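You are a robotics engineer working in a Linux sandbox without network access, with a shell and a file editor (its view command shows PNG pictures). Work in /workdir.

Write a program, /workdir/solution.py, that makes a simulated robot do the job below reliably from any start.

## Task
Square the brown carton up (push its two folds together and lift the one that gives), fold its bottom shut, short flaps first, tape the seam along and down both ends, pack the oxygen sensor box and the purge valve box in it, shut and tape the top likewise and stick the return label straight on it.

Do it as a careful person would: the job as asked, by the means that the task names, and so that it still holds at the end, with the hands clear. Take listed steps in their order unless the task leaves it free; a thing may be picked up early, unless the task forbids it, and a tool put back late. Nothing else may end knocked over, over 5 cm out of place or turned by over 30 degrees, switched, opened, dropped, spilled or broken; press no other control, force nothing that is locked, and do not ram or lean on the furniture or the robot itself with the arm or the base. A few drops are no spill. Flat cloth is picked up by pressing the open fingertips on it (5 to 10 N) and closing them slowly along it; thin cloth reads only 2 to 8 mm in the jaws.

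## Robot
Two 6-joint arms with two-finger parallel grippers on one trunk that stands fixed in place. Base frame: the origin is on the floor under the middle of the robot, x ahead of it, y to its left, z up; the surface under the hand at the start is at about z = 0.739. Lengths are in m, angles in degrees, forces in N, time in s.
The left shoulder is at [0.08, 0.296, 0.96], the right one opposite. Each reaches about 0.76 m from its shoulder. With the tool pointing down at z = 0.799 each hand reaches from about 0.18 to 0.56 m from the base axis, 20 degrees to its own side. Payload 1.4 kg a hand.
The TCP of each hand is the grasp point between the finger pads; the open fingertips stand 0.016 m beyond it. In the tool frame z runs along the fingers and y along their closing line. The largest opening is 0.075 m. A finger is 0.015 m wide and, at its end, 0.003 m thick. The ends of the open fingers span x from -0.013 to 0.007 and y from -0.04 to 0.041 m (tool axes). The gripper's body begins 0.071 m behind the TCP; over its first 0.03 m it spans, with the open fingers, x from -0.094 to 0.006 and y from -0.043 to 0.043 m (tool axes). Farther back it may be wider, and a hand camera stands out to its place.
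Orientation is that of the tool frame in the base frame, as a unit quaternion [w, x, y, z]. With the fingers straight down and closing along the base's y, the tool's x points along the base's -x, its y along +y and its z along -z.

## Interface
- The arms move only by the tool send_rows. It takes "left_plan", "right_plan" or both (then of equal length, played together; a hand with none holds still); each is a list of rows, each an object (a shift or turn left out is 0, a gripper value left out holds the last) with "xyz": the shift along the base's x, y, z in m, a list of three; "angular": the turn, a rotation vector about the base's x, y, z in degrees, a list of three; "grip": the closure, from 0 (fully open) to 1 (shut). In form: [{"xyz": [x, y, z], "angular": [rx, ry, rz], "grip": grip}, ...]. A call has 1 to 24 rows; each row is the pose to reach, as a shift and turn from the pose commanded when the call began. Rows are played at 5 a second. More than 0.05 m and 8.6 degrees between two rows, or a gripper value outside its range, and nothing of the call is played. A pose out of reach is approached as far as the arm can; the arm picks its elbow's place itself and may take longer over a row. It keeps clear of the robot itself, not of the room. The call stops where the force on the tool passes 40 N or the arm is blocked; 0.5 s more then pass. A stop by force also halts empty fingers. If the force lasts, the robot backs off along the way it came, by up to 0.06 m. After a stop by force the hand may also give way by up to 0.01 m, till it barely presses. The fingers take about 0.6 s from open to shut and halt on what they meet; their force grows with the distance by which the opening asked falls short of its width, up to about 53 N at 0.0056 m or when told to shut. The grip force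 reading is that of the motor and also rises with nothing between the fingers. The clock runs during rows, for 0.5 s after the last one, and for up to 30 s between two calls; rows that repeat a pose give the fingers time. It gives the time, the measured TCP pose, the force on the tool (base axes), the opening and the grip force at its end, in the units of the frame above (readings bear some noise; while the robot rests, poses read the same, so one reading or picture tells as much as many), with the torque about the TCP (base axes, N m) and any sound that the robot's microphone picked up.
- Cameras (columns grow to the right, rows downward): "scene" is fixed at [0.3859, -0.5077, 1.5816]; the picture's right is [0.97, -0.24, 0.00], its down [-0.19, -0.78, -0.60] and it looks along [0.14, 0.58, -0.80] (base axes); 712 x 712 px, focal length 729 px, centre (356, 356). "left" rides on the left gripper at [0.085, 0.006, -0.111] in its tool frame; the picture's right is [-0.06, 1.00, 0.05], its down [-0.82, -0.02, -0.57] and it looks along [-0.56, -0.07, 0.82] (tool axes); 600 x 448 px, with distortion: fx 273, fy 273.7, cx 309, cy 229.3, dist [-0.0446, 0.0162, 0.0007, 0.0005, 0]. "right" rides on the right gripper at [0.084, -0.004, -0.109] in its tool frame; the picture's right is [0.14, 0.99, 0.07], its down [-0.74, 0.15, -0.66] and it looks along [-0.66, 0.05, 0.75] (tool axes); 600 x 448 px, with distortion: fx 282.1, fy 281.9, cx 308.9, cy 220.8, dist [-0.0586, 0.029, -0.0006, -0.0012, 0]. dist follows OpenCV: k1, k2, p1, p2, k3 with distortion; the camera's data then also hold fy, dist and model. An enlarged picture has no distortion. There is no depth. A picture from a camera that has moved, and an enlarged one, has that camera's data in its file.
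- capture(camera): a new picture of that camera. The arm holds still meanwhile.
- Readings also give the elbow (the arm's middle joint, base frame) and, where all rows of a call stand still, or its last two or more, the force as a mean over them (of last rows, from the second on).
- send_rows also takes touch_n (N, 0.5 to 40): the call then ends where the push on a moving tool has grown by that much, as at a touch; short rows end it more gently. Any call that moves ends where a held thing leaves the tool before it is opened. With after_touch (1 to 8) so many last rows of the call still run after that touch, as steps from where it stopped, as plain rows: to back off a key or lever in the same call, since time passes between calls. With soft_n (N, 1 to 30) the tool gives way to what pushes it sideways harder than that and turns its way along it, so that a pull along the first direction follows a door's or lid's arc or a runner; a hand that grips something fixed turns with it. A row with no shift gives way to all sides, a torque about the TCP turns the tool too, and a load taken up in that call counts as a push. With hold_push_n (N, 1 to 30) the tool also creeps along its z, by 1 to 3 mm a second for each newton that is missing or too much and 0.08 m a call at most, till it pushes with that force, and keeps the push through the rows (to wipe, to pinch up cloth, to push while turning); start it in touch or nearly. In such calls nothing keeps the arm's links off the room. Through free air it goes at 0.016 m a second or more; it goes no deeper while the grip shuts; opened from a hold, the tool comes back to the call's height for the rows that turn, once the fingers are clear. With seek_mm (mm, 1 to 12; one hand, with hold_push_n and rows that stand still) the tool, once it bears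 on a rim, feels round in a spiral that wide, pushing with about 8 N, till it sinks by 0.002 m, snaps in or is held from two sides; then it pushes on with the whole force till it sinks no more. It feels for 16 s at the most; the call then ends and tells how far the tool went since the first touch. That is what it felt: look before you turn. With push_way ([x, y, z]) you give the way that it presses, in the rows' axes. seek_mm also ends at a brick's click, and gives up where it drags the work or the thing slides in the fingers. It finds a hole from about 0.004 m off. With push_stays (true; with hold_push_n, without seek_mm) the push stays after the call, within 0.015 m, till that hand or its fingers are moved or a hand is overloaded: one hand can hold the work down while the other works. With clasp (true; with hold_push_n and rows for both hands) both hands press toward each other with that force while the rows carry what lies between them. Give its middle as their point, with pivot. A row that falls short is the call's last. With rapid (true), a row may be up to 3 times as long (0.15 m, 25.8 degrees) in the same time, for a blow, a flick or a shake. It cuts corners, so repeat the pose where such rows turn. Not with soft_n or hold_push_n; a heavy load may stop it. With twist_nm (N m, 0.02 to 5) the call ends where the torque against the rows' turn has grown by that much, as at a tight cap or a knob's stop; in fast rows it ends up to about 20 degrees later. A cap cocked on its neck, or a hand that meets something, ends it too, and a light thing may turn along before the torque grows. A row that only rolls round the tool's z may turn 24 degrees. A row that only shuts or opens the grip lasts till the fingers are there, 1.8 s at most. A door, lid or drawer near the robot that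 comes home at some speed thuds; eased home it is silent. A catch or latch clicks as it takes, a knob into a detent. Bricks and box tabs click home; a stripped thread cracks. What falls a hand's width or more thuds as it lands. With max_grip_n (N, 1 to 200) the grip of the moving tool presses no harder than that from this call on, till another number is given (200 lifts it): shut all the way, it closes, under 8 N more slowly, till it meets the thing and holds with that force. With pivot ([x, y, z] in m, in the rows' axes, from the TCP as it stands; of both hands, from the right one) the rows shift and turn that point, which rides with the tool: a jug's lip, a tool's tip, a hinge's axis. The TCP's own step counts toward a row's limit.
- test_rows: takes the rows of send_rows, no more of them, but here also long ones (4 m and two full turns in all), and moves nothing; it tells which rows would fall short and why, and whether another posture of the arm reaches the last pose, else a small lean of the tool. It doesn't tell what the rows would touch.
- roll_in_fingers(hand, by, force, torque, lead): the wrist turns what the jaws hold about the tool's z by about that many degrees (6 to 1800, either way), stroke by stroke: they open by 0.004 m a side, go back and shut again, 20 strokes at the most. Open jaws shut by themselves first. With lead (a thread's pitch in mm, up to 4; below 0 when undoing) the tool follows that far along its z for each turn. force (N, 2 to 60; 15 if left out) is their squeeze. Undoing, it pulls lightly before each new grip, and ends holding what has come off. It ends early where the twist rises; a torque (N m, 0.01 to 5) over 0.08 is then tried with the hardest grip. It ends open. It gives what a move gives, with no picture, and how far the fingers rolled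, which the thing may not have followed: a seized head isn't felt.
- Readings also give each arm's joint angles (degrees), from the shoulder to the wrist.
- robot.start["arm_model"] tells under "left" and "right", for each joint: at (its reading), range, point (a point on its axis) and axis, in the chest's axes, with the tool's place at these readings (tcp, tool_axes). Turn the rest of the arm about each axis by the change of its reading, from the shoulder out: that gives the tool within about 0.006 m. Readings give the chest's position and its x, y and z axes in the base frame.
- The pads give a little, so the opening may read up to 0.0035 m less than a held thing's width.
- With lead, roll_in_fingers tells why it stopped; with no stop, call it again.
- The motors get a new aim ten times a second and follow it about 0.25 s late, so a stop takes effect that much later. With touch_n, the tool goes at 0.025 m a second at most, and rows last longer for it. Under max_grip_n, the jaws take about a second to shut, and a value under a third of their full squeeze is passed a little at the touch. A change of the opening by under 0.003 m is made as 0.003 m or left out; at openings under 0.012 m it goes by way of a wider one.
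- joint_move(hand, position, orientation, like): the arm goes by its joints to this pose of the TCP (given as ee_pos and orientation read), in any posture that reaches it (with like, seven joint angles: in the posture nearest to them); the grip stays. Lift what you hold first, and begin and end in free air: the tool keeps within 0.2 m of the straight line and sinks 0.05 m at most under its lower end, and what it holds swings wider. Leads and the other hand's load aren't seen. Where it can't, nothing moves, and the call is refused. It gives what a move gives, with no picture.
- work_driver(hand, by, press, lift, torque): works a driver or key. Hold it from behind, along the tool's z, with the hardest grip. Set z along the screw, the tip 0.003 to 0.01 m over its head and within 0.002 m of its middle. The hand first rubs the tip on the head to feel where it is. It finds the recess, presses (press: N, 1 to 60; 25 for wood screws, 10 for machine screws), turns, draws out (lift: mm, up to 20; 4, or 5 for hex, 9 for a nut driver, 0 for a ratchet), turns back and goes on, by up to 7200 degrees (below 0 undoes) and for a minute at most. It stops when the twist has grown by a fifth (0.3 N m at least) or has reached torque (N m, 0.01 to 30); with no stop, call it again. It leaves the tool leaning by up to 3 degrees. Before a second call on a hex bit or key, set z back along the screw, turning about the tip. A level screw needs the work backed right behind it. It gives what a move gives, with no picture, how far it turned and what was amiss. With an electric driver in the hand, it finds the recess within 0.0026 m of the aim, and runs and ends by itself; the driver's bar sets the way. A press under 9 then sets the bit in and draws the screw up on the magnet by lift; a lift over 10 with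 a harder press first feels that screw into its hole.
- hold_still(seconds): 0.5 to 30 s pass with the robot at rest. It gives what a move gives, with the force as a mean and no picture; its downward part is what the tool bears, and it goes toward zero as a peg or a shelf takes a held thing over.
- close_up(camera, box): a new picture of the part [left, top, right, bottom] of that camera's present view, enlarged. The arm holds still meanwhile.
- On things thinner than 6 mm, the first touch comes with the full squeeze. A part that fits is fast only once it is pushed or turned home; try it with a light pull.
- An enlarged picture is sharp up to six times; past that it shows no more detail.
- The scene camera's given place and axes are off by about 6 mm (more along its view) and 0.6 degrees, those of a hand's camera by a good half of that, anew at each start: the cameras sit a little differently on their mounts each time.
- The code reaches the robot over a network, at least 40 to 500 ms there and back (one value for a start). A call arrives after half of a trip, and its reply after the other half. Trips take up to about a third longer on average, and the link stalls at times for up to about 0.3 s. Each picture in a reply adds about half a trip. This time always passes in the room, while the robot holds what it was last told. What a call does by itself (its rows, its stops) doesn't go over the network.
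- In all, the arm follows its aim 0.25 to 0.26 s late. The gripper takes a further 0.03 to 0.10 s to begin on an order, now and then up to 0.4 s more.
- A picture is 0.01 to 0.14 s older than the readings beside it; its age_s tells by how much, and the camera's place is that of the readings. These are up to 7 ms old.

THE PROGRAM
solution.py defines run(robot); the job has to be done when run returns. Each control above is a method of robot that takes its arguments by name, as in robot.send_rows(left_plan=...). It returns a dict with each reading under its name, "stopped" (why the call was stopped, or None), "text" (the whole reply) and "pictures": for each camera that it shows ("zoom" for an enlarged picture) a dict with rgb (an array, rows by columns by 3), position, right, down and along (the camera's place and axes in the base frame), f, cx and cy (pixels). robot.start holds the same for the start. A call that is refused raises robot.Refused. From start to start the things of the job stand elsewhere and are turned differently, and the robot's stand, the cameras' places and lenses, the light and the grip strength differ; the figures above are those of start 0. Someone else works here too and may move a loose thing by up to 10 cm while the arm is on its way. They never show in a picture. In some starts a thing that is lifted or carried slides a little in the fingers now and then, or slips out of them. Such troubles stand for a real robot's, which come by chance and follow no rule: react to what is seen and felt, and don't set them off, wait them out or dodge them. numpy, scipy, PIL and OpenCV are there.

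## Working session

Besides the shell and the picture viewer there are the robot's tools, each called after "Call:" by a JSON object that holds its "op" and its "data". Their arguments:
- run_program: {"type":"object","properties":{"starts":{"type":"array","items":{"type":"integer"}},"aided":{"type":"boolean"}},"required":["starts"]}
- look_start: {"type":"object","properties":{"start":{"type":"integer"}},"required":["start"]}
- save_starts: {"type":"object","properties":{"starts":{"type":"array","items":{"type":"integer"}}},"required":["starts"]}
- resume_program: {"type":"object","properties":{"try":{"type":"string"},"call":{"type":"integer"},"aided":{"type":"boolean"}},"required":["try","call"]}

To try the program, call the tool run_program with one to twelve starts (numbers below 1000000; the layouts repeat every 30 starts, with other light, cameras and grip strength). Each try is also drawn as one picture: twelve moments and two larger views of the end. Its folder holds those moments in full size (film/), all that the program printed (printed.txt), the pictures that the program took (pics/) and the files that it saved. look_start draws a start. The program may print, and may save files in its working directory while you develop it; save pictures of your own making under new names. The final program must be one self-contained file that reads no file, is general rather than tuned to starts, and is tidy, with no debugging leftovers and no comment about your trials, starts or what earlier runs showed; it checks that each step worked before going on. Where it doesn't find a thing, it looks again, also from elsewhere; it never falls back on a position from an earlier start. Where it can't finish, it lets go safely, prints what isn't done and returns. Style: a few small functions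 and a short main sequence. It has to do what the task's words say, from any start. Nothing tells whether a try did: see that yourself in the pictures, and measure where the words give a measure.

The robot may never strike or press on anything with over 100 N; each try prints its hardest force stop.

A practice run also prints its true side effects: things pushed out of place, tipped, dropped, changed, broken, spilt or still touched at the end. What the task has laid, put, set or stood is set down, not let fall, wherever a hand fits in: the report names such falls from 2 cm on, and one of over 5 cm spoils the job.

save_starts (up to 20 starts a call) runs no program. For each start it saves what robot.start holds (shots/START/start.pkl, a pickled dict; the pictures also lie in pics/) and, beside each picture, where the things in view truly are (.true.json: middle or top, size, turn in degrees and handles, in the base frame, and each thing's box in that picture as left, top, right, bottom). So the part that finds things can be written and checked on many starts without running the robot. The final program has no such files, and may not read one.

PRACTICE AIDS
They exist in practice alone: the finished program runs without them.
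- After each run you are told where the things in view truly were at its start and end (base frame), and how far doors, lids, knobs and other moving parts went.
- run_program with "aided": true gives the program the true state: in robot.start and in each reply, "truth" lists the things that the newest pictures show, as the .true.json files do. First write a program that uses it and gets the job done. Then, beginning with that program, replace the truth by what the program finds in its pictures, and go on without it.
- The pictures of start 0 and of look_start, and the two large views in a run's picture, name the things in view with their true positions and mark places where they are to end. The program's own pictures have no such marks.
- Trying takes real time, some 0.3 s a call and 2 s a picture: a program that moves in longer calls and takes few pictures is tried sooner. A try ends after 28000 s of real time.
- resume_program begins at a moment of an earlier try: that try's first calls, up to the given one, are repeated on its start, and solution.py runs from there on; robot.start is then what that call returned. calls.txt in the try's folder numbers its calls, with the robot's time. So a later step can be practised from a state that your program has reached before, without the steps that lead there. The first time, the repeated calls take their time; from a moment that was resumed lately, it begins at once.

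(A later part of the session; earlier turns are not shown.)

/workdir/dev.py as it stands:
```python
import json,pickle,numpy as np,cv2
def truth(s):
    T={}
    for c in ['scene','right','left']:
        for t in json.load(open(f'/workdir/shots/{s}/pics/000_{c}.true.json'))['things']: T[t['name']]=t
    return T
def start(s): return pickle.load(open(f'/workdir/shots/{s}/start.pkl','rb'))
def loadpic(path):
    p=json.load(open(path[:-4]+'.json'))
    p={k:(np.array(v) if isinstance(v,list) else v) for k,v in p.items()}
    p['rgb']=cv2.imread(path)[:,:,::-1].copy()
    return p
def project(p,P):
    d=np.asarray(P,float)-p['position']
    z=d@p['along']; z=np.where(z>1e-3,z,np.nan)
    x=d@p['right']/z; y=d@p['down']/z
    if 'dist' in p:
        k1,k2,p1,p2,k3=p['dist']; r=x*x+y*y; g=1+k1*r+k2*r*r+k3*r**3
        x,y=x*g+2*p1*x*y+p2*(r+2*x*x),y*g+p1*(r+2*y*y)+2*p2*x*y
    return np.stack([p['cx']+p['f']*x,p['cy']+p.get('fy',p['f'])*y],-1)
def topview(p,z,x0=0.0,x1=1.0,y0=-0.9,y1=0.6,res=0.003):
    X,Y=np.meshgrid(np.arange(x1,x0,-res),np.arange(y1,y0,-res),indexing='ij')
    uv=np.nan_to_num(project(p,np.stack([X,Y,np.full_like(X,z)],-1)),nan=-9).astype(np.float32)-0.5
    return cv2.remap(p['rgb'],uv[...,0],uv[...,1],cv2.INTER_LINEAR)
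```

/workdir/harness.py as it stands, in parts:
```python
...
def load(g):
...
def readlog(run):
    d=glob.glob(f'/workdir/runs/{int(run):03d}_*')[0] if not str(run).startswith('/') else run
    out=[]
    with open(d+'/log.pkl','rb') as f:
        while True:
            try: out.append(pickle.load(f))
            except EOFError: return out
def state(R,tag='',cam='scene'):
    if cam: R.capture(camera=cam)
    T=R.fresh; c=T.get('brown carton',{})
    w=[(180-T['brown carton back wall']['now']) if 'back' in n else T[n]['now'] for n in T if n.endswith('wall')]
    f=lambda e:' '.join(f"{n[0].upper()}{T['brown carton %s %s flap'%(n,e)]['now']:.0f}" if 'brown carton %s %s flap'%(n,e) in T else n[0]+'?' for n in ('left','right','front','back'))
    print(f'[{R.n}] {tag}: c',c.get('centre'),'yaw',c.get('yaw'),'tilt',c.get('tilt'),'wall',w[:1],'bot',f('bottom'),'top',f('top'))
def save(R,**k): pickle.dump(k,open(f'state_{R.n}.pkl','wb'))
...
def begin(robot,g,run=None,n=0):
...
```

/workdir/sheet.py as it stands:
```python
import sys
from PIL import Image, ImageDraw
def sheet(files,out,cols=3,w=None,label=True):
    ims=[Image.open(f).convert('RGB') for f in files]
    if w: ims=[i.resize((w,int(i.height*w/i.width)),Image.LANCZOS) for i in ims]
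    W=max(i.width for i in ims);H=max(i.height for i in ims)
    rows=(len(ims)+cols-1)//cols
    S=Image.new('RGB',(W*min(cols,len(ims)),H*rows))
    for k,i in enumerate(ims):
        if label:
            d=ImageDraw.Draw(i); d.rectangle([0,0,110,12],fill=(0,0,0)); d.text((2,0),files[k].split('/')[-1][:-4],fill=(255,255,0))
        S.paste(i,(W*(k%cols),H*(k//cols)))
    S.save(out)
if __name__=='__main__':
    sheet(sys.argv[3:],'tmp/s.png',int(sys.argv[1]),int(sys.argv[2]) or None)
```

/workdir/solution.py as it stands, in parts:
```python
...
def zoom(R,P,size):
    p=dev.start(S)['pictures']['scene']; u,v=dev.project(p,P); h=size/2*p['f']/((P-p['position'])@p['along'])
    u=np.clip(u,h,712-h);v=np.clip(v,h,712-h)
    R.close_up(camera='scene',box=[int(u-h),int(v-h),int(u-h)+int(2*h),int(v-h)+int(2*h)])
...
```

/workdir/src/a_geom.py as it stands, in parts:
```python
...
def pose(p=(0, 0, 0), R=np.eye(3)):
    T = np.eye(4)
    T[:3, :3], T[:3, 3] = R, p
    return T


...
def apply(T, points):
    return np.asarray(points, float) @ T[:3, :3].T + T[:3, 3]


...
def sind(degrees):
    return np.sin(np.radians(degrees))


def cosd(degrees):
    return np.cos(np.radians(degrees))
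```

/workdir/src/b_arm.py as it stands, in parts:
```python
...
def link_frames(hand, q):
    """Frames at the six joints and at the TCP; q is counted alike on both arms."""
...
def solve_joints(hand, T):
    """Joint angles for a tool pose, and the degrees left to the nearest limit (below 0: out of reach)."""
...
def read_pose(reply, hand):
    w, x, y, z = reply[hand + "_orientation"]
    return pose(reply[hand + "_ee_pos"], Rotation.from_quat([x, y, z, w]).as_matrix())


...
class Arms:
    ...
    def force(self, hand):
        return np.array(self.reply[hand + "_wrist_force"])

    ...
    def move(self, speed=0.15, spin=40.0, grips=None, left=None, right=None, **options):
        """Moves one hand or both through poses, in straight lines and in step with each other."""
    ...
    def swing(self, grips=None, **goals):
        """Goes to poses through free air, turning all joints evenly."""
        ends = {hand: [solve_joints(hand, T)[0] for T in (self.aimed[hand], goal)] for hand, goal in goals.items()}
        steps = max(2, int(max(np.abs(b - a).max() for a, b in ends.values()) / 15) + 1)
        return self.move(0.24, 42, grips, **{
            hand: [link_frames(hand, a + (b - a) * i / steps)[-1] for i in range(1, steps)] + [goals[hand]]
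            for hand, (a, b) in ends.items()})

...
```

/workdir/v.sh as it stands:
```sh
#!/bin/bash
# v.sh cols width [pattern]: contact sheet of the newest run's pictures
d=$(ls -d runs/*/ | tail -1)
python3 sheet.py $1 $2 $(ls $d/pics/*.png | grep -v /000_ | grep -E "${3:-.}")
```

Call:
{"op": "run_program", "data": {"starts": [16], "aided": true}}

```text
start 16: the program ran to its end; ended at 32 s after 18 calls; force stops 0; side effects: ship carton back is still touched; ship carton back bottom is still touched; picture: runs/011_start16/film.png
truly, at the start (base frame, m): brown carton middle [0.414, -0.117, 0.745], turned -79.0 degrees; oxygen sensor box middle [0.334, 0.272, 0.76], turned 105.0 degrees; brown carton inside top [0.37, -0.125, 0.832], turned -79.0 degrees; purge valve box middle [0.339, 0.112, 0.763], turned -79.0 degrees; return label middle [0.539, 0.187, 0.819], turned -70.0 degrees; brown carton left bottom flap middle [0.319, -0.099, 0.752], turned to 0.0 degrees (shut 90.0, open 0.0); brown carton front bottom flap middle [0.322, -0.134, 0.745], turned to 0.0 degrees (shut 90.0, open 0.0); brown carton left wall middle [0.408, -0.082, 0.752], turned to 2.0 degrees (shut 90.0, open 0.0); brown carton left top flap middle [0.496, -0.066, 0.752], turned to 0.0 degrees (shut 90.0, open 0.0); brown carton back bottom flap middle [0.353, -0.301, 0.755], turned to 0.0 degrees (shut 90.0, open 0.0); brown carton front top flap middle [0.506, -0.099, 0.745], turned to 0.0 degrees (shut 90.0, open 0.0); label feeder middle [0.563, 0.196, 0.781], turned -70.0 degrees; brown carton back wall middle [0.446, -0.284, 0.755], turned to 178.0 degrees (shut 90.0, open 0.0); brown carton right bottom flap middle [0.364, -0.335, 0.748],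 turned to -0.0 degrees (shut 90.0, open 0.0); brown carton right wall middle [0.452, -0.318, 0.748], turned to 2.0 degrees (shut 90.0, open 0.0); brown carton back top flap middle [0.538, -0.266, 0.755], turned to 0.0 degrees (shut 90.0, open 0.0)
truly, at the end (base frame, m): brown carton middle [0.446, -0.113, 0.745], turned -78.0 degrees; oxygen sensor box middle [0.334, 0.272, 0.76], turned 105.0 degrees; brown carton inside top [0.402, -0.123, 0.832], turned -78.0 degrees; purge valve box middle [0.339, 0.112, 0.763], turned -79.0 degrees; return label middle [0.539, 0.187, 0.819], turned -70.0 degrees; brown carton front bottom flap middle [0.354, -0.134, 0.745], turned to 0.0 degrees (shut 90.0, open 0.0); brown carton back bottom flap middle [0.39, -0.299, 0.757], turned to -2.1 degrees (shut 90.0, open 0.0); brown carton back wall middle [0.482, -0.279, 0.755], turned to 178.0 degrees (shut 90.0, open 0.0); brown carton left wall middle [0.438, -0.079, 0.752], turned to 2.0 degrees (shut 90.0, open 0.0); brown carton left bottom flap middle [0.35, -0.098, 0.752], turned to 0.0 degrees (shut 90.0, open 0.0); brown carton right bottom flap middle [0.402, -0.333, 0.748], turned to -0.1 degrees (shut 90.0, open 0.0); brown carton front top flap middle [0.537, -0.093, 0.745], turned to 0.0 degrees (shut 90.0, open 0.0); brown carton right wall middle [0.49, -0.314, 0.748], turned to 2.0 degrees (shut 90.0, open 0.0); brown carton left top flap middle [0.526, -0.06, 0.752], turned to 0.0 degrees (shut 90.0, open 0.0); brown carton back top flap middle [0.574, -0.259, 0.755], turned to 0.0 degrees (shut 90.0, open 0.0); brown carton right top flap middle [0.577, -0.294, 0.748], turned to -0.0 degrees (shut 90.0, open 0.0)
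truly, parts that move: brown carton left bottom flap turns from 90 (shut) to 0 (open) degrees: 0 at the start, 0 to 0 on the way, 0 at the end; brown carton front bottom flap turns from 90 (shut) to 0 (open) degrees: 0 at the start, 0 to 0 on the way, 0 at the end; brown carton left wall turns from 90 (shut) to 0 (open) degrees: 2 at the start, 2 to 2 on the way, 2 at the end; brown carton left top flap turns from 90 (shut) to 0 (open) degrees: 0 at the start, 0 to 0 on the way, 0 at the end; brown carton back bottom flap turns from 90 (shut) to 0 (open) degrees: 0 at the start, -2.1 to 0.4 on the way, -2.1 at the end; brown carton front top flap turns from 90 (shut) to 0 (open) degrees: 0 at the start, 0 to 0 on the way, 0 at the end; brown carton back wall turns from 90 (shut) to 0 (open) degrees: 178 at the start, 178 to 178 on the way, 178 at the end; brown carton right bottom flap turns from 90 (shut) to 0 (open) degrees: -0 at the start, -0.1 to -0 on the way, -0.1 at the end
(array([  48.887,   72.289,  181.273, -117.005,   28.149,  -63.52 ]), np.float64(-29.00459479771112))
[8] right hand out of reach, approached as far as the arm can row 24 (row 24: the arm would meet the robot's body; short by 0.004 m and 2.0 degrees)
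[14] -0.125: c [0.419, -0.122, 0.745] yaw -79.0 tilt 0 wall [2.0] bot L0 R-0 F0 B0 top L0 R-0 F0 B0
[ 0.095 -0.137  0.004] [-1.4  0.1  3.1]
[15] -0.11: c [0.428, -0.119, 0.745] yaw -79.0 tilt 0 wall [2.0] bot L0 R-0 F0 B-0 top L0 R-0 F0 B0
[ 0.096 -0.126  0.004] [-2.8 -0.4 -2. ]
[16] -0.09: c [0.446, -0.113, 0.745] yaw -78.0 tilt 0 wall [2.0] bot L0 R-0 F0 B-2 top L0 R-0 F0 B0
[ 0.095 -0.106  0.007] [-2.8 -1.  -0.8]
[17] in: c [0.446, -0.113, 0.745] yaw -78.0 tilt 0 wall [2.0] bot L0 R-0 F0 B-2 top L0 R-0 F0 B0
```

```bash
cd /workdir; python3 - <<'E'
import harness,glob; harness.load(globals())
from dev import *
from PIL import Image
L=harness.readlog(11); fs=sorted(glob.glob('runs/011*/pics/*zoom.png'))
k=0;out=[]
for i,l in enumerate(L):
    if l['name']=='close_up':
        T=read_pose(L[i-1]['reply'],'right'); p=loadpic(fs[k])
        a,z=np.meshgrid(np.arange(-0.15,0.13,0.0006),np.arange(-0.28,0.04,0.0006))
        P=np.stack([a,0*a,z],-1) if k==0 else np.stack([0*a-0.03,a,z],-1)
        uv=project(p,apply(T,P)).astype(np.float32)
        im=cv2.remap(p['rgb'],uv[...,0],uv[...,1],1); im=(255*(im/255.)**0.55).astype(np.uint8)
        for v in np.arange(-0.25,0.11,0.05):
            cv2.line(im,(int((v+.15)/.0006),0),(int((v+.15)/.0006),999),(255,255*int(abs(v)>1e-6),0),1); cv2.line(im,(0,int((v+.28)/.0006)),(999,int((v+.28)/.0006)),(255,255*int(abs(v)>1e-6),0),1)
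        out.append(im);k+=1
r=cv2.imread(sorted(glob.glob('runs/011*/pics/*right.png'))[-1])[:,:,::-1]
out.append(cv2.resize(r,(715,out[0].shape[0])))
Image.fromarray(np.hstack(out)).save('tmp/s.png')
E
```

```text
(no output)
```

View /workdir/tmp/s.png

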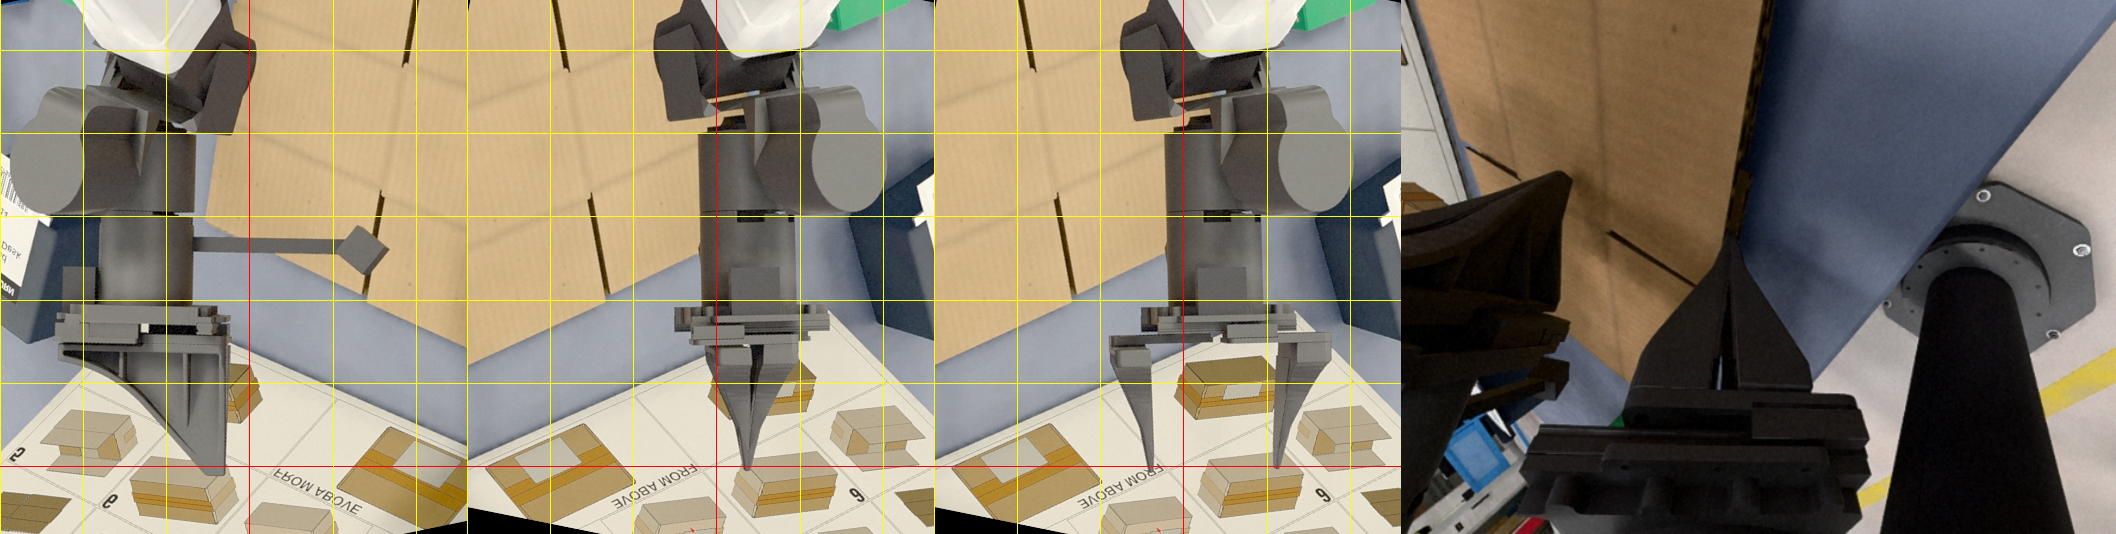

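```bash
cd /workdir; cat > solution.py <<'E'
import sys; sys.path.insert(0,'/workdir')
import harness,dev; harness.load(globals()); from harness import state
def tip(p,R): return pose(np.array(p)-R@vec(0,0,0.016),R)
def run(robot):
    R,A=harness.begin(robot,globals())
    c=R.truth['brown carton']; C=pose([*c['centre'][:2],c['foot_top_z'][0]],rot(Z,c['yaw']))
    tp=lambda h:apply(inv(C)@A.at(h),[0,0,0.016])
    L=lambda u,v,w,t=0:C@tip([u,v,w],aim([0.3,t,-1],[-1,0,0]))
    Rr=lambda u,v,w,t=0.8:C@tip([u,v,w],aim([-t,0.1,-1],[0,-1,0]))
    A.swing(grips=dict(left=1,right=1),left=L(0.0,-0.155,0.06),right=Rr(0.03,0.02,0.06))
    A.move(speed=0.06,left=L(0.0,-0.155,0.004),right=Rr(0.03,0.02,-0.03))
    print(A.force('right'))
    A.move(speed=0.04,left=L(0.0,-0.125,0.004)); print(tp('left'),A.force('left'))
    for a in (15,30,45,60):
        A.move(speed=0.04,left=L(0.0,-0.047-0.077*cosd(a),0.004+0.085*sind(a))); state(R,a,None); print(tp('left'),A.force('left'))
    R.capture(camera='left')
    A.move(speed=0.04,left=[L(0.0,-0.075,0.05,0.3),L(0.0,-0.09,0.03,0.6),L(0.0,-0.115,0.02,0.7),L(0.0,-0.115,-0.02,0.7)]); state(R,'down');print(tp('left'),A.force('left'))
    R.capture(camera='left')
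    A.move(right=[Rr(0.05,0.02,0.05),Rr(0.32,-0.04,0.05),Rr(0.32,-0.04,0.002)])
    A.move(speed=0.04,right=Rr(0.275,-0.04,0.002))
    for ph in (10,20,40,60,75,90):
        A.move(speed=0.05,right=Rr(0.12+0.17*cosd(ph)-0.015*cosd(ph)**2,-0.04,0.16*sind(ph)))
        state(R,ph,'scene' if ph in (40,90) else None); print(A.force('right'))
    A.move(speed=0.08,right=Rr(0.3,0,0.2))
    state(R,'released')
    R.hold_still(seconds=5); state(R,'5s',None)
E
```

```text
(no output)
```

Call:
{"op": "run_program", "data": {"starts": [16], "aided": true}}

```text
start 16: the program ran to its end; ended at 48 s after 24 calls; force stops 0; side effects: ship carton left bottom is still touched; picture: runs/012_start16/film.png
truly, at the start (base frame, m): brown carton middle [0.414, -0.117, 0.745], turned -79.0 degrees; oxygen sensor box middle [0.334, 0.272, 0.76], turned 105.0 degrees; brown carton inside top [0.37, -0.125, 0.832], turned -79.0 degrees; purge valve box middle [0.339, 0.112, 0.763], turned -79.0 degrees; return label middle [0.539, 0.187, 0.819], turned -70.0 degrees; brown carton left bottom flap middle [0.319, -0.099, 0.752], turned to 0.0 degrees (shut 90.0, open 0.0); brown carton front bottom flap middle [0.322, -0.134, 0.745], turned to 0.0 degrees (shut 90.0, open 0.0); brown carton left wall middle [0.408, -0.082, 0.752], turned to 2.0 degrees (shut 90.0, open 0.0); brown carton left top flap middle [0.496, -0.066, 0.752], turned to 0.0 degrees (shut 90.0, open 0.0); brown carton back bottom flap middle [0.353, -0.301, 0.755], turned to 0.0 degrees (shut 90.0, open 0.0); brown carton front top flap middle [0.506, -0.099, 0.745], turned to 0.0 degrees (shut 90.0, open 0.0); label feeder middle [0.563, 0.196, 0.781], turned -70.0 degrees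; brown carton back wall middle [0.446, -0.284, 0.755], turned to 178.0 degrees (shut 90.0, open 0.0); brown carton right bottom flap middle [0.364, -0.335, 0.748], turned to -0.0 degrees (shut 90.0, open 0.0); brown carton right wall middle [0.452, -0.318, 0.748], turned to 2.0 degrees (shut 90.0, open 0.0); brown carton back top flap middle [0.538, -0.266, 0.755], turned to 0.0 degrees (shut 90.0, open 0.0)
truly, at the end (base frame, m): oxygen sensor box middle [0.334, 0.272, 0.76], turned 105.0 degrees; brown carton inside top [0.373, -0.122, 0.832], turned -80.0 degrees; purge valve box middle [0.339, 0.112, 0.763], turned -79.0 degrees; return label middle [0.539, 0.187, 0.819], turned -70.0 degrees; brown carton front bottom flap middle [0.325, -0.13, 0.745], turned to -0.0 degrees (shut 90.0, open 0.0); brown carton left bottom flap middle [0.323, -0.095, 0.752], turned to 0.4 degrees (shut 90.0, open 0.0); brown carton left wall middle [0.411, -0.079, 0.752], turned to 2.0 degrees (shut 90.0, open 0.0); brown carton back bottom flap middle [0.355, -0.298, 0.755], turned to 0.0 degrees (shut 90.0, open 0.0); red tape gun middle [0.488, -0.481, 0.772], turned 38.0 degrees; brown carton right bottom flap middle [0.365, -0.332, 0.748], turned to -0.0 degrees (shut 90.0, open 0.0); brown carton back wall middle [0.448, -0.281, 0.755], turned to 178.0 degrees (shut 90.0, open 0.0); brown carton left top flap middle [0.5, -0.063, 0.752], turned to 0.0 degrees (shut 90.0, open 0.0); brown carton front top flap middle [0.51, -0.097, 0.745], turned to 0.0 degrees (shut 90.0, open 0.0); brown carton right wall middle [0.454, -0.316, 0.748], turned to 2.0 degrees (shut 90.0, open 0.0); brown carton right top flap middle [0.542, -0.299, 0.748], turned to -0.0 degrees (shut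 90.0, open 0.0); brown carton back top flap middle [0.54, -0.264, 0.755], turned to 0.0 degrees (shut 90.0, open 0.0)
truly, parts that move: brown carton left bottom flap turns from 90 (shut) to 0 (open) degrees: 0 at the start, -1.4 to 0.4 on the way, 0.4 at the end; brown carton front bottom flap turns from 90 (shut) to 0 (open) degrees: 0 at the start, 0 to 0.7 on the way, -0 at the end; brown carton left wall turns from 90 (shut) to 0 (open) degrees: 2 at the start, 2 to 2 on the way, 2 at the end; brown carton left top flap turns from 90 (shut) to 0 (open) degrees: 0 at the start, 0 to 0 on the way, 0 at the end; brown carton back bottom flap turns from 90 (shut) to 0 (open) degrees: 0 at the start, 0 to 0 on the way, 0 at the end; brown carton front top flap turns from 90 (shut) to 0 (open) degrees: 0 at the start, 0 to 0 on the way, 0 at the end; brown carton back wall turns from 90 (shut) to 0 (open) degrees: 178 at the start, 178 to 178 on the way, 178 at the end; brown carton right bottom flap turns from 90 (shut) to 0 (open) degrees: -0 at the start, -0 to -0 on the way, -0 at the end
[-2.8 -4.4 13.6]
[-0.001 -0.137  0.006] [-3.5  3.8  0. ]
[4] 15: c [0.416, -0.113, 0.745] yaw -80.0 tilt 0 wall [2.0] bot L-1 R-0 F1 B0 top L0 R-0 F0 B0
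[-0.003 -0.132  0.015] [-2.1  0.9 -1.5]
[5] 30: c [0.416, -0.113, 0.745] yaw -80.0 tilt 0 wall [2.0] bot L-1 R-0 F1 B0 top L0 R-0 F0 B0
[-0.004 -0.119  0.034] [-1.   2.2 -1.8]
[6] 45: c [0.416, -0.113, 0.745] yaw -80.0 tilt 0 wall [2.0] bot L-1 R-0 F1 B0 top L0 R-0 F0 B0
[-0.003 -0.107  0.051] [ 0.   1.5 -1.2]
[7] 60: c [0.416, -0.113, 0.745] yaw -80.0 tilt 0 wall [2.0] bot L-1 R-0 F1 B0 top L0 R-0 F0 B0
[-0.001 -0.089  0.072] [-3.5  4.6 -1.1]
[10] down: c None yaw None tilt None wall [2.0] bot L0 R-0 F-0 B0 top L0 R-0 F0 B0
[ 0.003 -0.112  0.013] [-4.1  5.1  9.6]
[14] 10: c None yaw None tilt None wall [2.0] bot L0 R-0 F-0 B0 top L0 R-0 F0 B0
[ 3.2 -3.9  1.2]
[15] 20: c None yaw None tilt None wall [2.0] bot L0 R-0 F-0 B0 top L0 R-0 F0 B0
[ 3.  -2.3 -1.4]
[17] 40: c None yaw None tilt None wall [2.0] bot L0 R-0 F-0 B0 top L0 r? F0 B0
[ 1.7 -0.3 -0.9]
[18] 60: c None yaw None tilt None wall [2.0] bot L0 R-0 F-0 B0 top L0 r? F0 B0
[ 3.1 -1.2 -1.5]
[19] 75: c None yaw None tilt None wall [2.0] bot L0 R-0 F-0 B0 top L0 r? F0 B0
[ 1.5 -0.1  0.4]
[21] 90: c None yaw None tilt None wall [2.0] bot L0 R-0 F-0 B0 top L0 r? F0 B0
[ 5.  -2.5 -0.3]
  clamp right 0mm 8deg [-20.  57.  37. 104. -35. -36.]
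[23] released: c None yaw None tilt None wall [2.0] bot L0 R-0 F-0 B0 top L0 r? F0 B0
[24] 5s: c None yaw None tilt None wall [2.0] bot L0 R-0 F-0 B0 top L0 r? F0 B0
```

```bash
cd /workdir; ./v.sh 3 500
```

```text
(no output)
```

View /workdir/tmp/s.png

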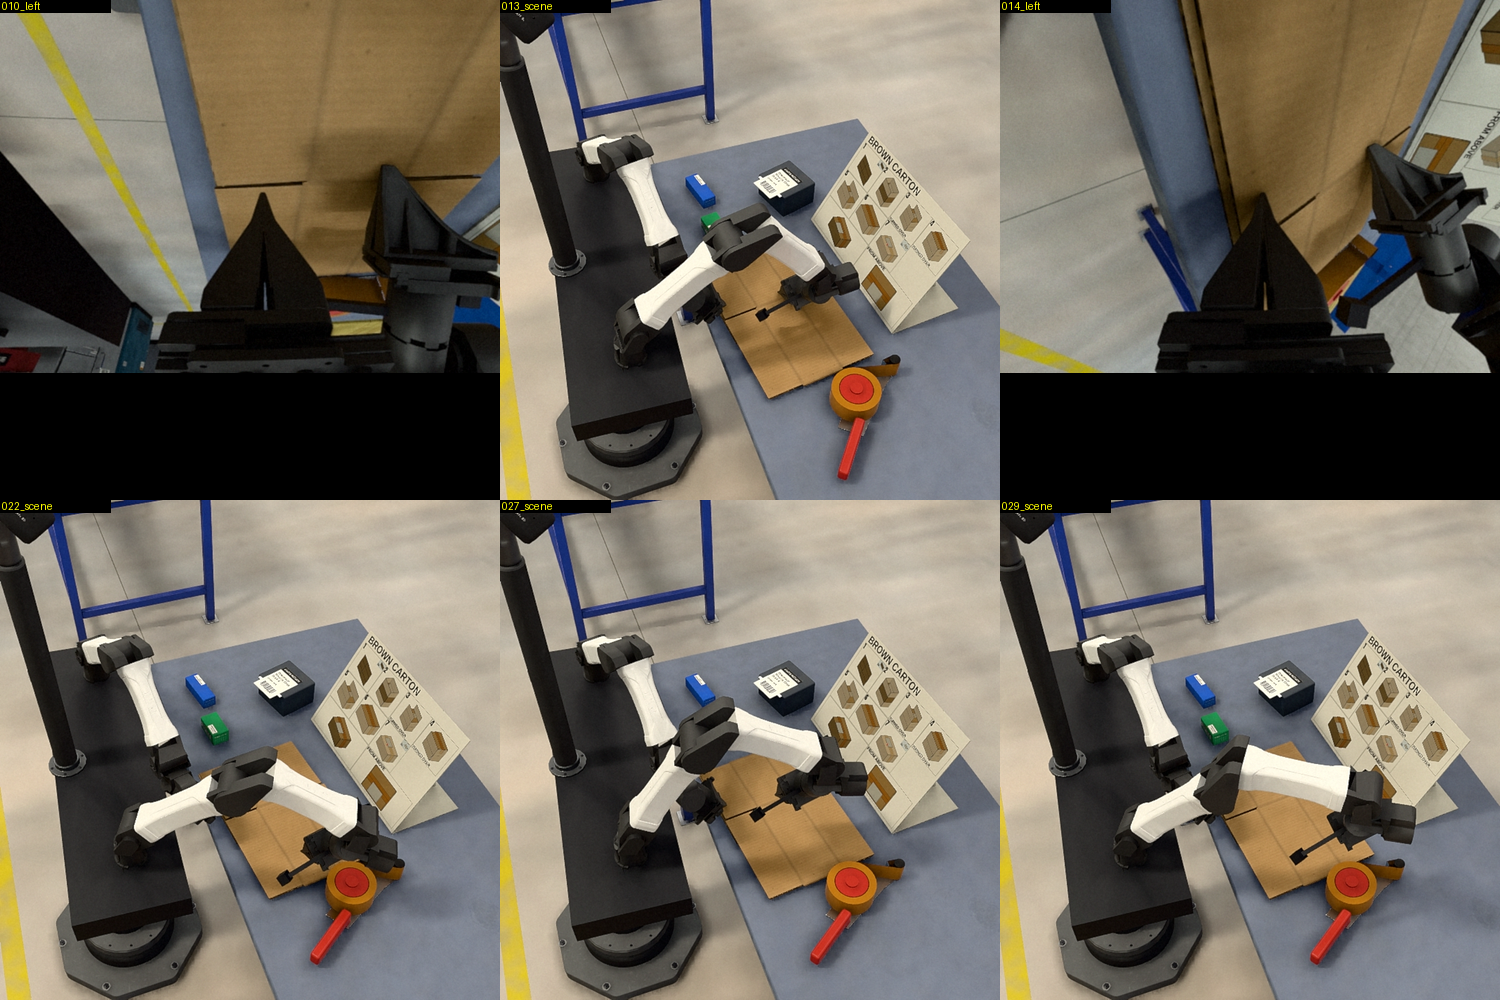

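```bash
cd /workdir; cat > solution.py <<'E'
import sys; sys.path.insert(0,'/workdir')
import harness,dev; harness.load(globals()); from harness import state
def tip(p,R): return pose(np.array(p)-R@vec(0,0,0.016),R)
def run(robot):
    R,A=harness.begin(robot,globals(),12,3)
    c=R.truth['brown carton']; C=pose([*c['centre'][:2],c['foot_top_z'][0]],rot(Z,c['yaw']))
    tp=lambda h:apply(inv(C)@A.at(h),[0,0,0.016])
    L=lambda u,v,w,t=0:C@tip([u,v,w],aim([0.3,t,-1],[-1,0,0]))
    Rr=lambda u,v,w,t=0.3:C@tip([u,v,w],aim([-t,0.1,-1],[0,-1,0]))
    A.move(speed=0.04,left=L(0.0,-0.105,0.006,0.05)); print(tp('left'),A.force('left'))
    for a in (8,15,30,45,60):
        A.move(speed=0.04,left=L(0.0,-0.047-0.058*cosd(a),0.012+0.075*sind(a),0.05)); state(R,a,None); print(tp('left'),A.force('left'))
        if a==15: R.capture(camera='left')
    R.capture(camera='left')
E
```

```text
(no output)
```

Call:
{"op": "resume_program", "data": {"try": "012_start16", "call": 3, "aided": true}}

```text
start 16: the program ran to its end; ended at 18 s after 8 calls; force stops 0; side effects: ship carton left is still touched; picture: runs/013_start16/film.png
truly, at the start (base frame, m): brown carton middle [0.414, -0.117, 0.745], turned -79.0 degrees; oxygen sensor box middle [0.334, 0.272, 0.76], turned 105.0 degrees; brown carton inside top [0.37, -0.125, 0.832], turned -79.0 degrees; purge valve box middle [0.339, 0.112, 0.763], turned -79.0 degrees; return label middle [0.539, 0.187, 0.819], turned -70.0 degrees; brown carton left bottom flap middle [0.319, -0.099, 0.752], turned to 0.0 degrees (shut 90.0, open 0.0); brown carton front bottom flap middle [0.322, -0.134, 0.745], turned to 0.0 degrees (shut 90.0, open 0.0); brown carton left wall middle [0.408, -0.082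, 0.752], turned to 2.0 degrees (shut 90.0, open 0.0); brown carton left top flap middle [0.496, -0.066, 0.752], turned to 0.0 degrees (shut 90.0, open 0.0); brown carton back bottom flap middle [0.353, -0.301, 0.755], turned to 0.0 degrees (shut 90.0, open 0.0); brown carton front top flap middle [0.506, -0.099, 0.745], turned to 0.0 degrees (shut 90.0, open 0.0); label feeder middle [0.563, 0.196, 0.781], turned -70.0 degrees; brown carton back wall middle [0.446, -0.284, 0.755], turned to 178.0 degrees (shut 90.0, open 0.0); brown carton right bottom flap middle [0.364, -0.335, 0.748], turned to -0.0 degrees (shut 90.0, open 0.0); brown carton right wall middle [0.452, -0.318, 0.748], turned to 2.0 degrees (shut 90.0, open 0.0); brown carton back top flap middle [0.538, -0.266, 0.755], turned to 0.0 degrees (shut 90.0, open 0.0)
truly, at the end (base frame, m): oxygen sensor box middle [0.334, 0.272, 0.76], turned 105.0 degrees; brown carton inside top [0.382, -0.114, 0.832], turned -82.0 degrees; purge valve box middle [0.339, 0.112, 0.763], turned -79.0 degrees; return label middle [0.539, 0.187, 0.819], turned -70.0 degrees; brown carton front bottom flap middle [0.333, -0.121, 0.746], turned to 0.9 degrees (shut 90.0, open 0.0); brown carton left wall middle [0.421, -0.073, 0.752], turned to 2.0 degrees (shut 90.0, open 0.0); brown carton left bottom flap middle [0.332, -0.086, 0.753], turned to -0.7 degrees (shut 90.0, open 0.0); brown carton front top flap middle [0.519, -0.095, 0.745], turned to 0.0 degrees (shut 90.0, open 0.0); brown carton left top flap middle [0.51, -0.061, 0.752], turned to 0.0 degrees (shut 90.0, open 0.0); brown carton back wall middle [0.449, -0.276, 0.755], turned to 178.0 degrees (shut 90.0, open 0.0); brown carton back top flap middle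 [0.542, -0.263, 0.755], turned to 0.0 degrees (shut 90.0, open 0.0); brown carton right wall middle [0.454, -0.311, 0.748], turned to 2.0 degrees (shut 90.0, open 0.0); brown carton back bottom flap middle [0.356, -0.289, 0.755], turned to 0.0 degrees (shut 90.0, open 0.0); brown carton right top flap middle [0.543, -0.299, 0.748], turned to -0.0 degrees (shut 90.0, open 0.0); brown carton right bottom flap middle [0.365, -0.324, 0.748], turned to -0.0 degrees (shut 90.0, open 0.0); leaflet middle [0.733, -0.102, 0.876], turned -81.0 degrees
truly, parts that move: brown carton left bottom flap turns from 90 (shut) to 0 (open) degrees: 0 at the start, -2.2 to 0 on the way, -0.7 at the end; brown carton front bottom flap turns from 90 (shut) to 0 (open) degrees: 0 at the start, 0 to 1.3 on the way, 0.9 at the end; brown carton left wall turns from 90 (shut) to 0 (open) degrees: 2 at the start, 2 to 2 on the way, 2 at the end; brown carton left top flap turns from 90 (shut) to 0 (open) degrees: 0 at the start, 0 to 0 on the way, 0 at the end; brown carton back bottom flap turns from 90 (shut) to 0 (open) degrees: 0 at the start, 0 to 0 on the way, 0 at the end; brown carton front top flap turns from 90 (shut) to 0 (open) degrees: 0 at the start, 0 to 0 on the way, 0 at the end; brown carton back wall turns from 90 (shut) to 0 (open) degrees: 178 at the start, 178 to 178 on the way, 178 at the end; brown carton right bottom flap turns from 90 (shut) to 0 (open) degrees: -0 at the start, -0 to -0 on the way, -0 at the end
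[-0.001 -0.131  0.006] [-4.6  0.7  0.3]
[5] 8: c [0.423, -0.11, 0.745] yaw -81.0 tilt 0 wall [2.0] bot L-0 R-0 F1 B0 top L0 R-0 F0 B0
[-0.004 -0.128  0.009] [-3.2  1.4 -2.6]
[6] 15: c [0.424, -0.109, 0.745] yaw -81.0 tilt 0 wall [2.0] bot L-2 R-0 F1 B0 top L0 R-0 F0 B0
[-0.006 -0.124  0.015] [-2.8 -0.5 -1.7]
[8] 30: c None yaw None tilt None wall [2.0] bot L-1 R-0 F1 B0 top L0 R-0 F0 B0
[-0.009 -0.108  0.032] [-0.6  0.2 -2.2]
[9] 45: c None yaw None tilt None wall [2.0] bot L-1 R-0 F1 B0 top L0 R-0 F0 B0
[-0.003 -0.093  0.053] [-1.4  1.1 -1.4]
[10] 60: c None yaw None tilt None wall [2.0] bot L-1 R-0 F1 B0 top L0 R-0 F0 B0
[-0.002 -0.08   0.069] [-1.4  2.  -1.6]
```

```bash
cd /workdir; ./v.sh 3 500; cat $(ls -d runs/*/ | tail -1)/calls.txt | head -8
```

```text
1 3.2 s send_rows
2 5.7 s send_rows
3 7.4 s send_rows
4 8.9 s send_rows
5 10.4 s send_rows
6 11.7 s send_rows
7 12.1 s capture
8 13.9 s send_rows
```

View /workdir/tmp/s.png

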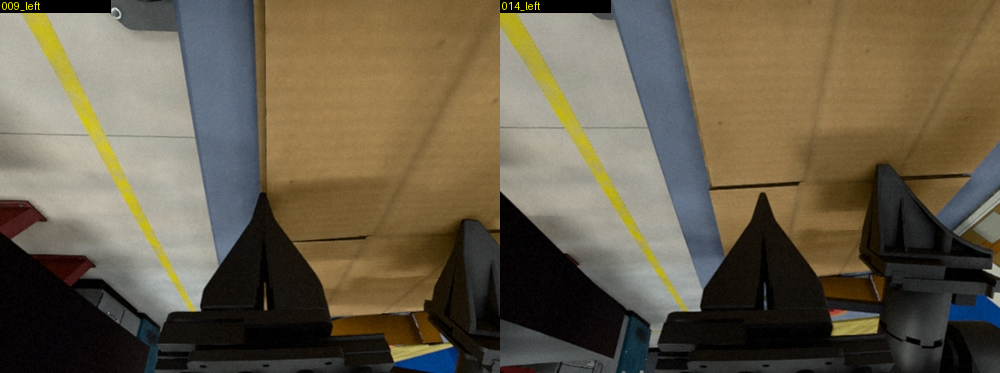

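```bash
cd /workdir; cat > solution.py <<'E'
import sys; sys.path.insert(0,'/workdir')
import harness,dev; harness.load(globals()); from harness import state
def tip(p,R): return pose(np.array(p)-R@vec(0,0,0.016),R)
def run(robot):
    R,A=harness.begin(robot,globals(),12,2)
    c=R.truth['brown carton']; C=pose([*c['centre'][:2],c['foot_top_z'][0]],rot(Z,c['yaw']))
    tp=lambda h:apply(inv(C)@A.at(h),[0,0,0.016])
    L=lambda u,v,w,t=0.7:C@tip([u,v,w],aim([0.1,t,-1],[-1,0,0]))
    Rr=lambda u,v,w,t=0.5:C@tip([u,v,w],aim([-t,0.1,-1],[0,-1,0]))
    A.move(speed=0.06,left=[L(0.02,-0.16,0.03),L(0.02,-0.155,-0.008)]); z0=tp('left')[2]; print(tp('left'),A.force('left'))
    w=z0+0.012
    for i in range(3):
        A.move(speed=0.03,left=L(0.02,-0.155+0.003*i,w)); w+=z0+0.007-tp('left')[2]; print(tp('left'))
    A.move(speed=0.03,left=L(0.02,-0.115,w)); print(tp('left'),A.force('left')); R.capture(camera='left')
    A.move(speed=0.03,left=L(0.02,-0.118,-0.02)); print(tp('left'),A.force('left')); R.capture(camera='left')
    A.move(right=[Rr(0.05,0.02,0.05),Rr(0.30,-0.04,0.05),Rr(0.305,-0.04,0.0)])
    A.move(speed=0.04,right=Rr(0.27,-0.04,0.0)); print(tp('right'))
    for ph in (10,20,40,60,75,90):
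        A.move(speed=0.05,right=Rr(0.12+0.17*cosd(ph)-0.02*cosd(ph)**2,-0.04,0.16*sind(ph)))
        state(R,ph,'left' if ph in (20,) else 'scene' if ph in (40,90) else None); print(A.force('right'))
    A.move(speed=0.08,right=Rr(0.3,0,0.18))
    state(R,'released')
    R.hold_still(seconds=5); state(R,'5s',None)
E
```

```text
(no output)
```

Call:
{"op": "resume_program", "data": {"try": "012_start16", "call": 2, "aided": true}}

```text
start 16: the program ran to its end; ended at 45 s after 22 calls; force stops 0; side effects: none; picture: runs/014_start16/film.png
truly, at the start (base frame, m): brown carton middle [0.414, -0.117, 0.745], turned -79.0 degrees; oxygen sensor box middle [0.334, 0.272, 0.76], turned 105.0 degrees; brown carton inside top [0.37, -0.125, 0.832], turned -79.0 degrees; purge valve box middle [0.339, 0.112, 0.763], turned -79.0 degrees; return label middle [0.539, 0.187, 0.819], turned -70.0 degrees; brown carton left bottom flap middle [0.319, -0.099, 0.752], turned to 0.0 degrees (shut 90.0, open 0.0); brown carton front bottom flap middle [0.322, -0.134, 0.745], turned to 0.0 degrees (shut 90.0, open 0.0); brown carton left wall middle [0.408, -0.082, 0.752], turned to 2.0 degrees (shut 90.0, open 0.0); brown carton left top flap middle [0.496, -0.066, 0.752], turned to 0.0 degrees (shut 90.0, open 0.0); brown carton back bottom flap middle [0.353, -0.301, 0.755], turned to 0.0 degrees (shut 90.0, open 0.0); brown carton front top flap middle [0.506, -0.099, 0.745], turned to 0.0 degrees (shut 90.0, open 0.0); label feeder middle [0.563, 0.196, 0.781], turned -70.0 degrees; brown carton back wall middle [0.446, -0.284, 0.755], turned to 178.0 degrees (shut 90.0, open 0.0); brown carton right bottom flap middle [0.364, -0.335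, 0.748], turned to -0.0 degrees (shut 90.0, open 0.0); brown carton right wall middle [0.452, -0.318, 0.748], turned to 2.0 degrees (shut 90.0, open 0.0); brown carton back top flap middle [0.538, -0.266, 0.755], turned to 0.0 degrees (shut 90.0, open 0.0)
truly, at the end (base frame, m): brown carton middle [0.417, -0.098, 0.745], turned -81.0 degrees; oxygen sensor box middle [0.334, 0.272, 0.76], turned 105.0 degrees; brown carton inside top [0.373, -0.105, 0.832], turned -81.0 degrees; purge valve box middle [0.339, 0.112, 0.763], turned -79.0 degrees; return label middle [0.539, 0.187, 0.819], turned -70.0 degrees; brown carton front bottom flap middle [0.325, -0.113, 0.745], turned to 0.0 degrees (shut 90.0, open 0.0); brown carton left bottom flap middle [0.323, -0.078, 0.752], turned to 0.0 degrees (shut 90.0, open 0.0); brown carton back bottom flap middle [0.352, -0.281, 0.755], turned to 0.0 degrees (shut 90.0, open 0.0); brown carton left wall middle [0.412, -0.063, 0.752], turned to 2.0 degrees (shut 90.0, open 0.0); brown carton right bottom flap middle [0.362, -0.315, 0.748], turned to -0.0 degrees (shut 90.0, open 0.0); red tape gun middle [0.507, -0.508, 0.772], turned 51.0 degrees; brown carton back wall middle [0.445, -0.266, 0.755], turned to 178.0 degrees (shut 90.0, open 0.0); brown carton right wall middle [0.45, -0.301, 0.748], turned to 2.0 degrees (shut 90.0, open 0.0); brown carton right top flap middle [0.539, -0.286, 0.748], turned to -0.0 degrees (shut 90.0, open 0.0); brown carton front top flap middle [0.51, -0.083, 0.745], turned to 0.0 degrees (shut 90.0, open 0.0); brown carton left top flap middle [0.5, -0.049, 0.752], turned to 0.0 degrees (shut 90.0, open 0.0)
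truly, parts that move: brown carton left bottom flap turns from 90 (shut) to 0 (open) degrees: 0 at the start, 0 to 0 on the way, 0 at the end; brown carton front bottom flap turns from 90 (shut) to 0 (open) degrees: 0 at the start, 0 to 0 on the way, 0 at the end; brown carton left wall turns from 90 (shut) to 0 (open) degrees: 2 at the start, 2 to 2 on the way, 2 at the end; brown carton left top flap turns from 90 (shut) to 0 (open) degrees: 0 at the start, 0 to 0 on the way, 0 at the end; brown carton back bottom flap turns from 90 (shut) to 0 (open) degrees: 0 at the start, 0 to 0 on the way, 0 at the end; brown carton front top flap turns from 90 (shut) to 0 (open) degrees: 0 at the start, 0 to 0 on the way, 0 at the end; brown carton back wall turns from 90 (shut) to 0 (open) degrees: 178 at the start, 178 to 178 on the way, 178 at the end; brown carton right bottom flap turns from 90 (shut) to 0 (open) degrees: -0 at the start, -0 to -0 on the way, -0 at the end
[3] left hand out of reach, approached as far as the arm can row 5 (row 5: the arm would meet the other arm; short by 0.008 m and 9.0 degrees)
[ 0.017 -0.158  0.027] [-1.1  6.7  0.4]
[4] left hand out of reach, approached as far as the arm can row 1 (row 1: the arm would meet the other arm; short by 0.006 m and 5.0 degrees)
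[ 0.017 -0.158  0.027]
[5] left hand out of reach, approached as far as the arm can row 1 (row 1: the arm would meet the other arm; short by 0.005 m and 2.0 degrees)
[ 0.017 -0.158  0.027]
[6] left hand out of reach, approached as far as the arm can row 1 (row 1: the arm would meet the other arm; short by 0.005 m and 2.0 degrees)
[ 0.017 -0.158  0.027]
[7] left hand out of reach, approached as far as the arm can row 1 (row 1: the arm would meet the other arm; short by 0.005 m and 1.0 degrees)
[ 0.017 -0.158  0.026] [-1.3  7.9  0.9]
[ 0.02  -0.138  0.003] [-7.6  3.7  8. ]
[ 0.276 -0.042  0.004]
[13] 10: c None yaw None tilt None wall [2.0] bot L0 R-0 F0 B0 top L0 R-0 F0 B0
[ 2.6 -2.1 -1.6]
[15] 20: c [0.417, -0.098, 0.745] yaw -81.0 tilt 0 wall [2.0] bot L0 R-0 F0 B0 top l? R-0 F0 B0
[ 1.7 -1.6 -1.3]
[17] 40: c [0.417, -0.098, 0.745] yaw -81.0 tilt 0 wall [2.0] bot L0 R-0 F0 B0 top l? R-0 F0 B0
[ 3.1 -1.6 -0.7]
[18] 60: c [0.417, -0.098, 0.745] yaw -81.0 tilt 0 wall [2.0] bot L0 R-0 F0 B0 top l? R-0 F0 B0
[ 2.5 -1.   0.1]
[19] 75: c [0.417, -0.098, 0.745] yaw -81.0 tilt 0 wall [2.0] bot L0 R-0 F0 B0 top L0 R-0 F0 B0
[ 4.9 -1.6  1.3]
[21] 90: c [0.417, -0.098, 0.745] yaw -81.0 tilt 0 wall [2.0] bot L0 R-0 F0 B0 top L0 R-0 F0 B0
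[3.  0.1 0.6]
  clamp right 0mm 8deg [-22.  67.  14. 110. -25. -34.]
[23] released: c [0.417, -0.098, 0.745] yaw -81.0 tilt 0 wall [2.0] bot L0 R-0 F0 B0 top L0 R-0 F0 b?
[24] 5s: c [0.417, -0.098, 0.745] yaw -81.0 tilt 0 wall [2.0] bot L0 R-0 F0 B0 top L0 R-0 F0 b?
```

```bash
cd /workdir; ./v.sh 3 450
```

```text
(no output)
```

View /workdir/tmp/s.png

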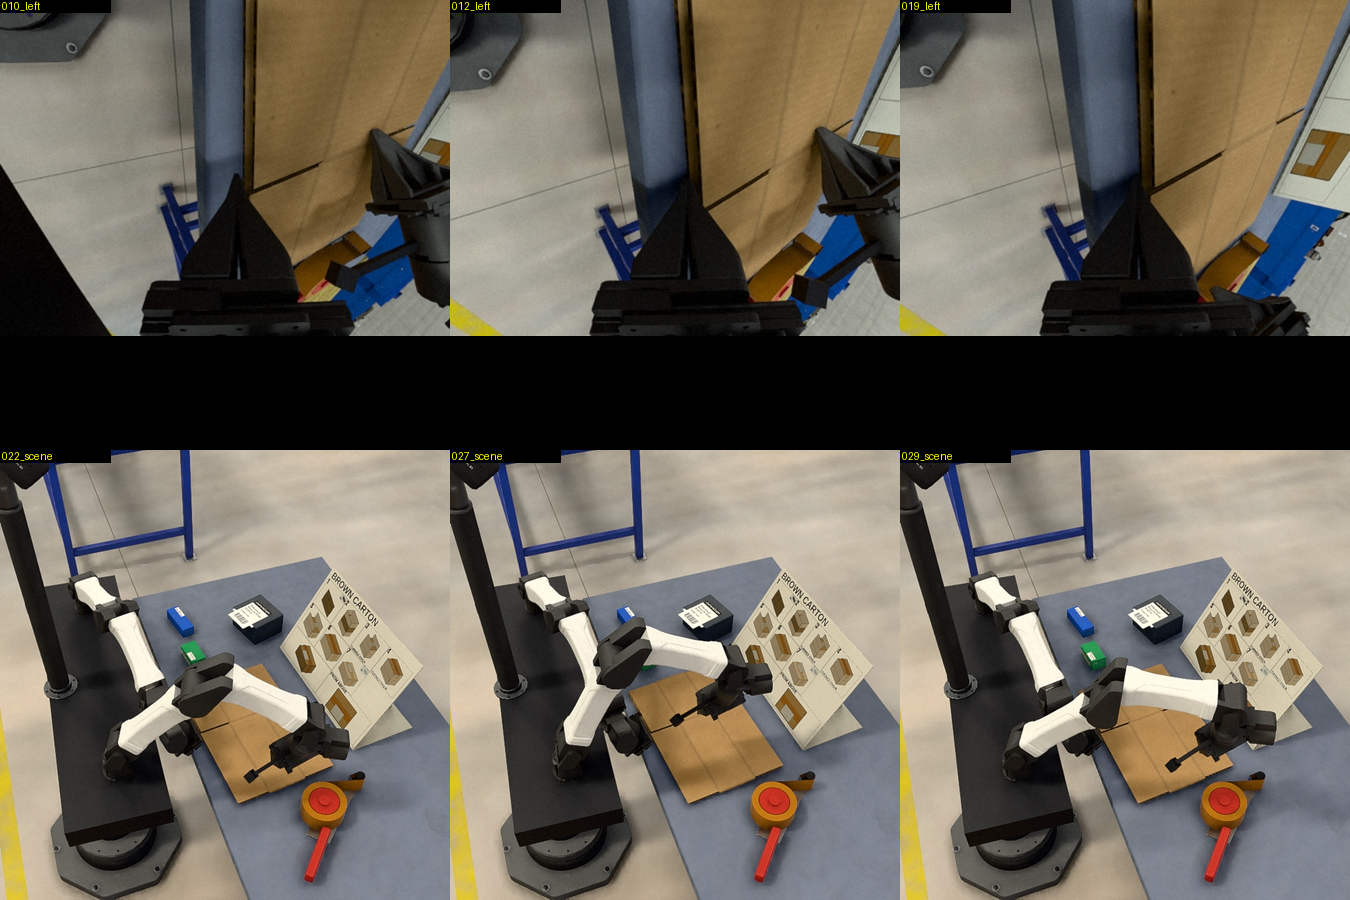

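```bash
cd /workdir; cat > solution.py <<'E'
import sys; sys.path.insert(0,'/workdir')
import harness,dev; harness.load(globals()); from harness import state
def run(robot):
    R,A=harness.begin(robot,globals())
    c=R.truth['brown carton']; C=pose([*c['centre'][:2],c['foot_top_z'][0]],rot(Z,c['yaw']))
    rng=np.random.default_rng(0)
    park={h:link_frames(h,vec(40*SIDE[h],0,110,50,0,0))[-1] for h in HANDS}
    A.swing(grips=dict(left=1,right=1),**park)
    for h in HANDS:
        n=0
        while n<14:
            P=apply(C,[rng.uniform(-0.15,0.3),rng.uniform(-0.1,0.12),rng.uniform(0.08,0.33)])
            T=pose(P,aim([rng.uniform(-0.2,1.5),rng.uniform(-1,1),-1],[-1,rng.uniform(-3,3),0]))
            q,m=solve_joints(h,T)
            cam=apply(T,[0.085,0,-0.11]); d=T[:3,:3]@vec(-0.1,0,1); hit=apply(inv(C),cam+d*(C[2,3]-cam[2])/d[2])
            if m<12 or abs(hit[0]-0.08)>0.12 or abs(hit[1])>0.07 or cam[2]<C[2,3]+0.17: continue
            n+=1; A.swing(**{h:T}); R.capture(camera=h)
            dq=rng.choice([-1,1],6)*3.0
            A.move(speed=0.05,**{h:link_frames(h,q+dq)[-1]})
            if n%3==0: R.capture(camera=h)
            A.move(speed=0.05,**{h:link_frames(h,q-dq/3)[-1]})
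            if n%3==0: R.capture(camera=h); A.reply=R.hold_still(seconds=3)
        A.swing(**{h:park[h]})
    R.capture(camera='scene')
E
```

```text
(no output)
```

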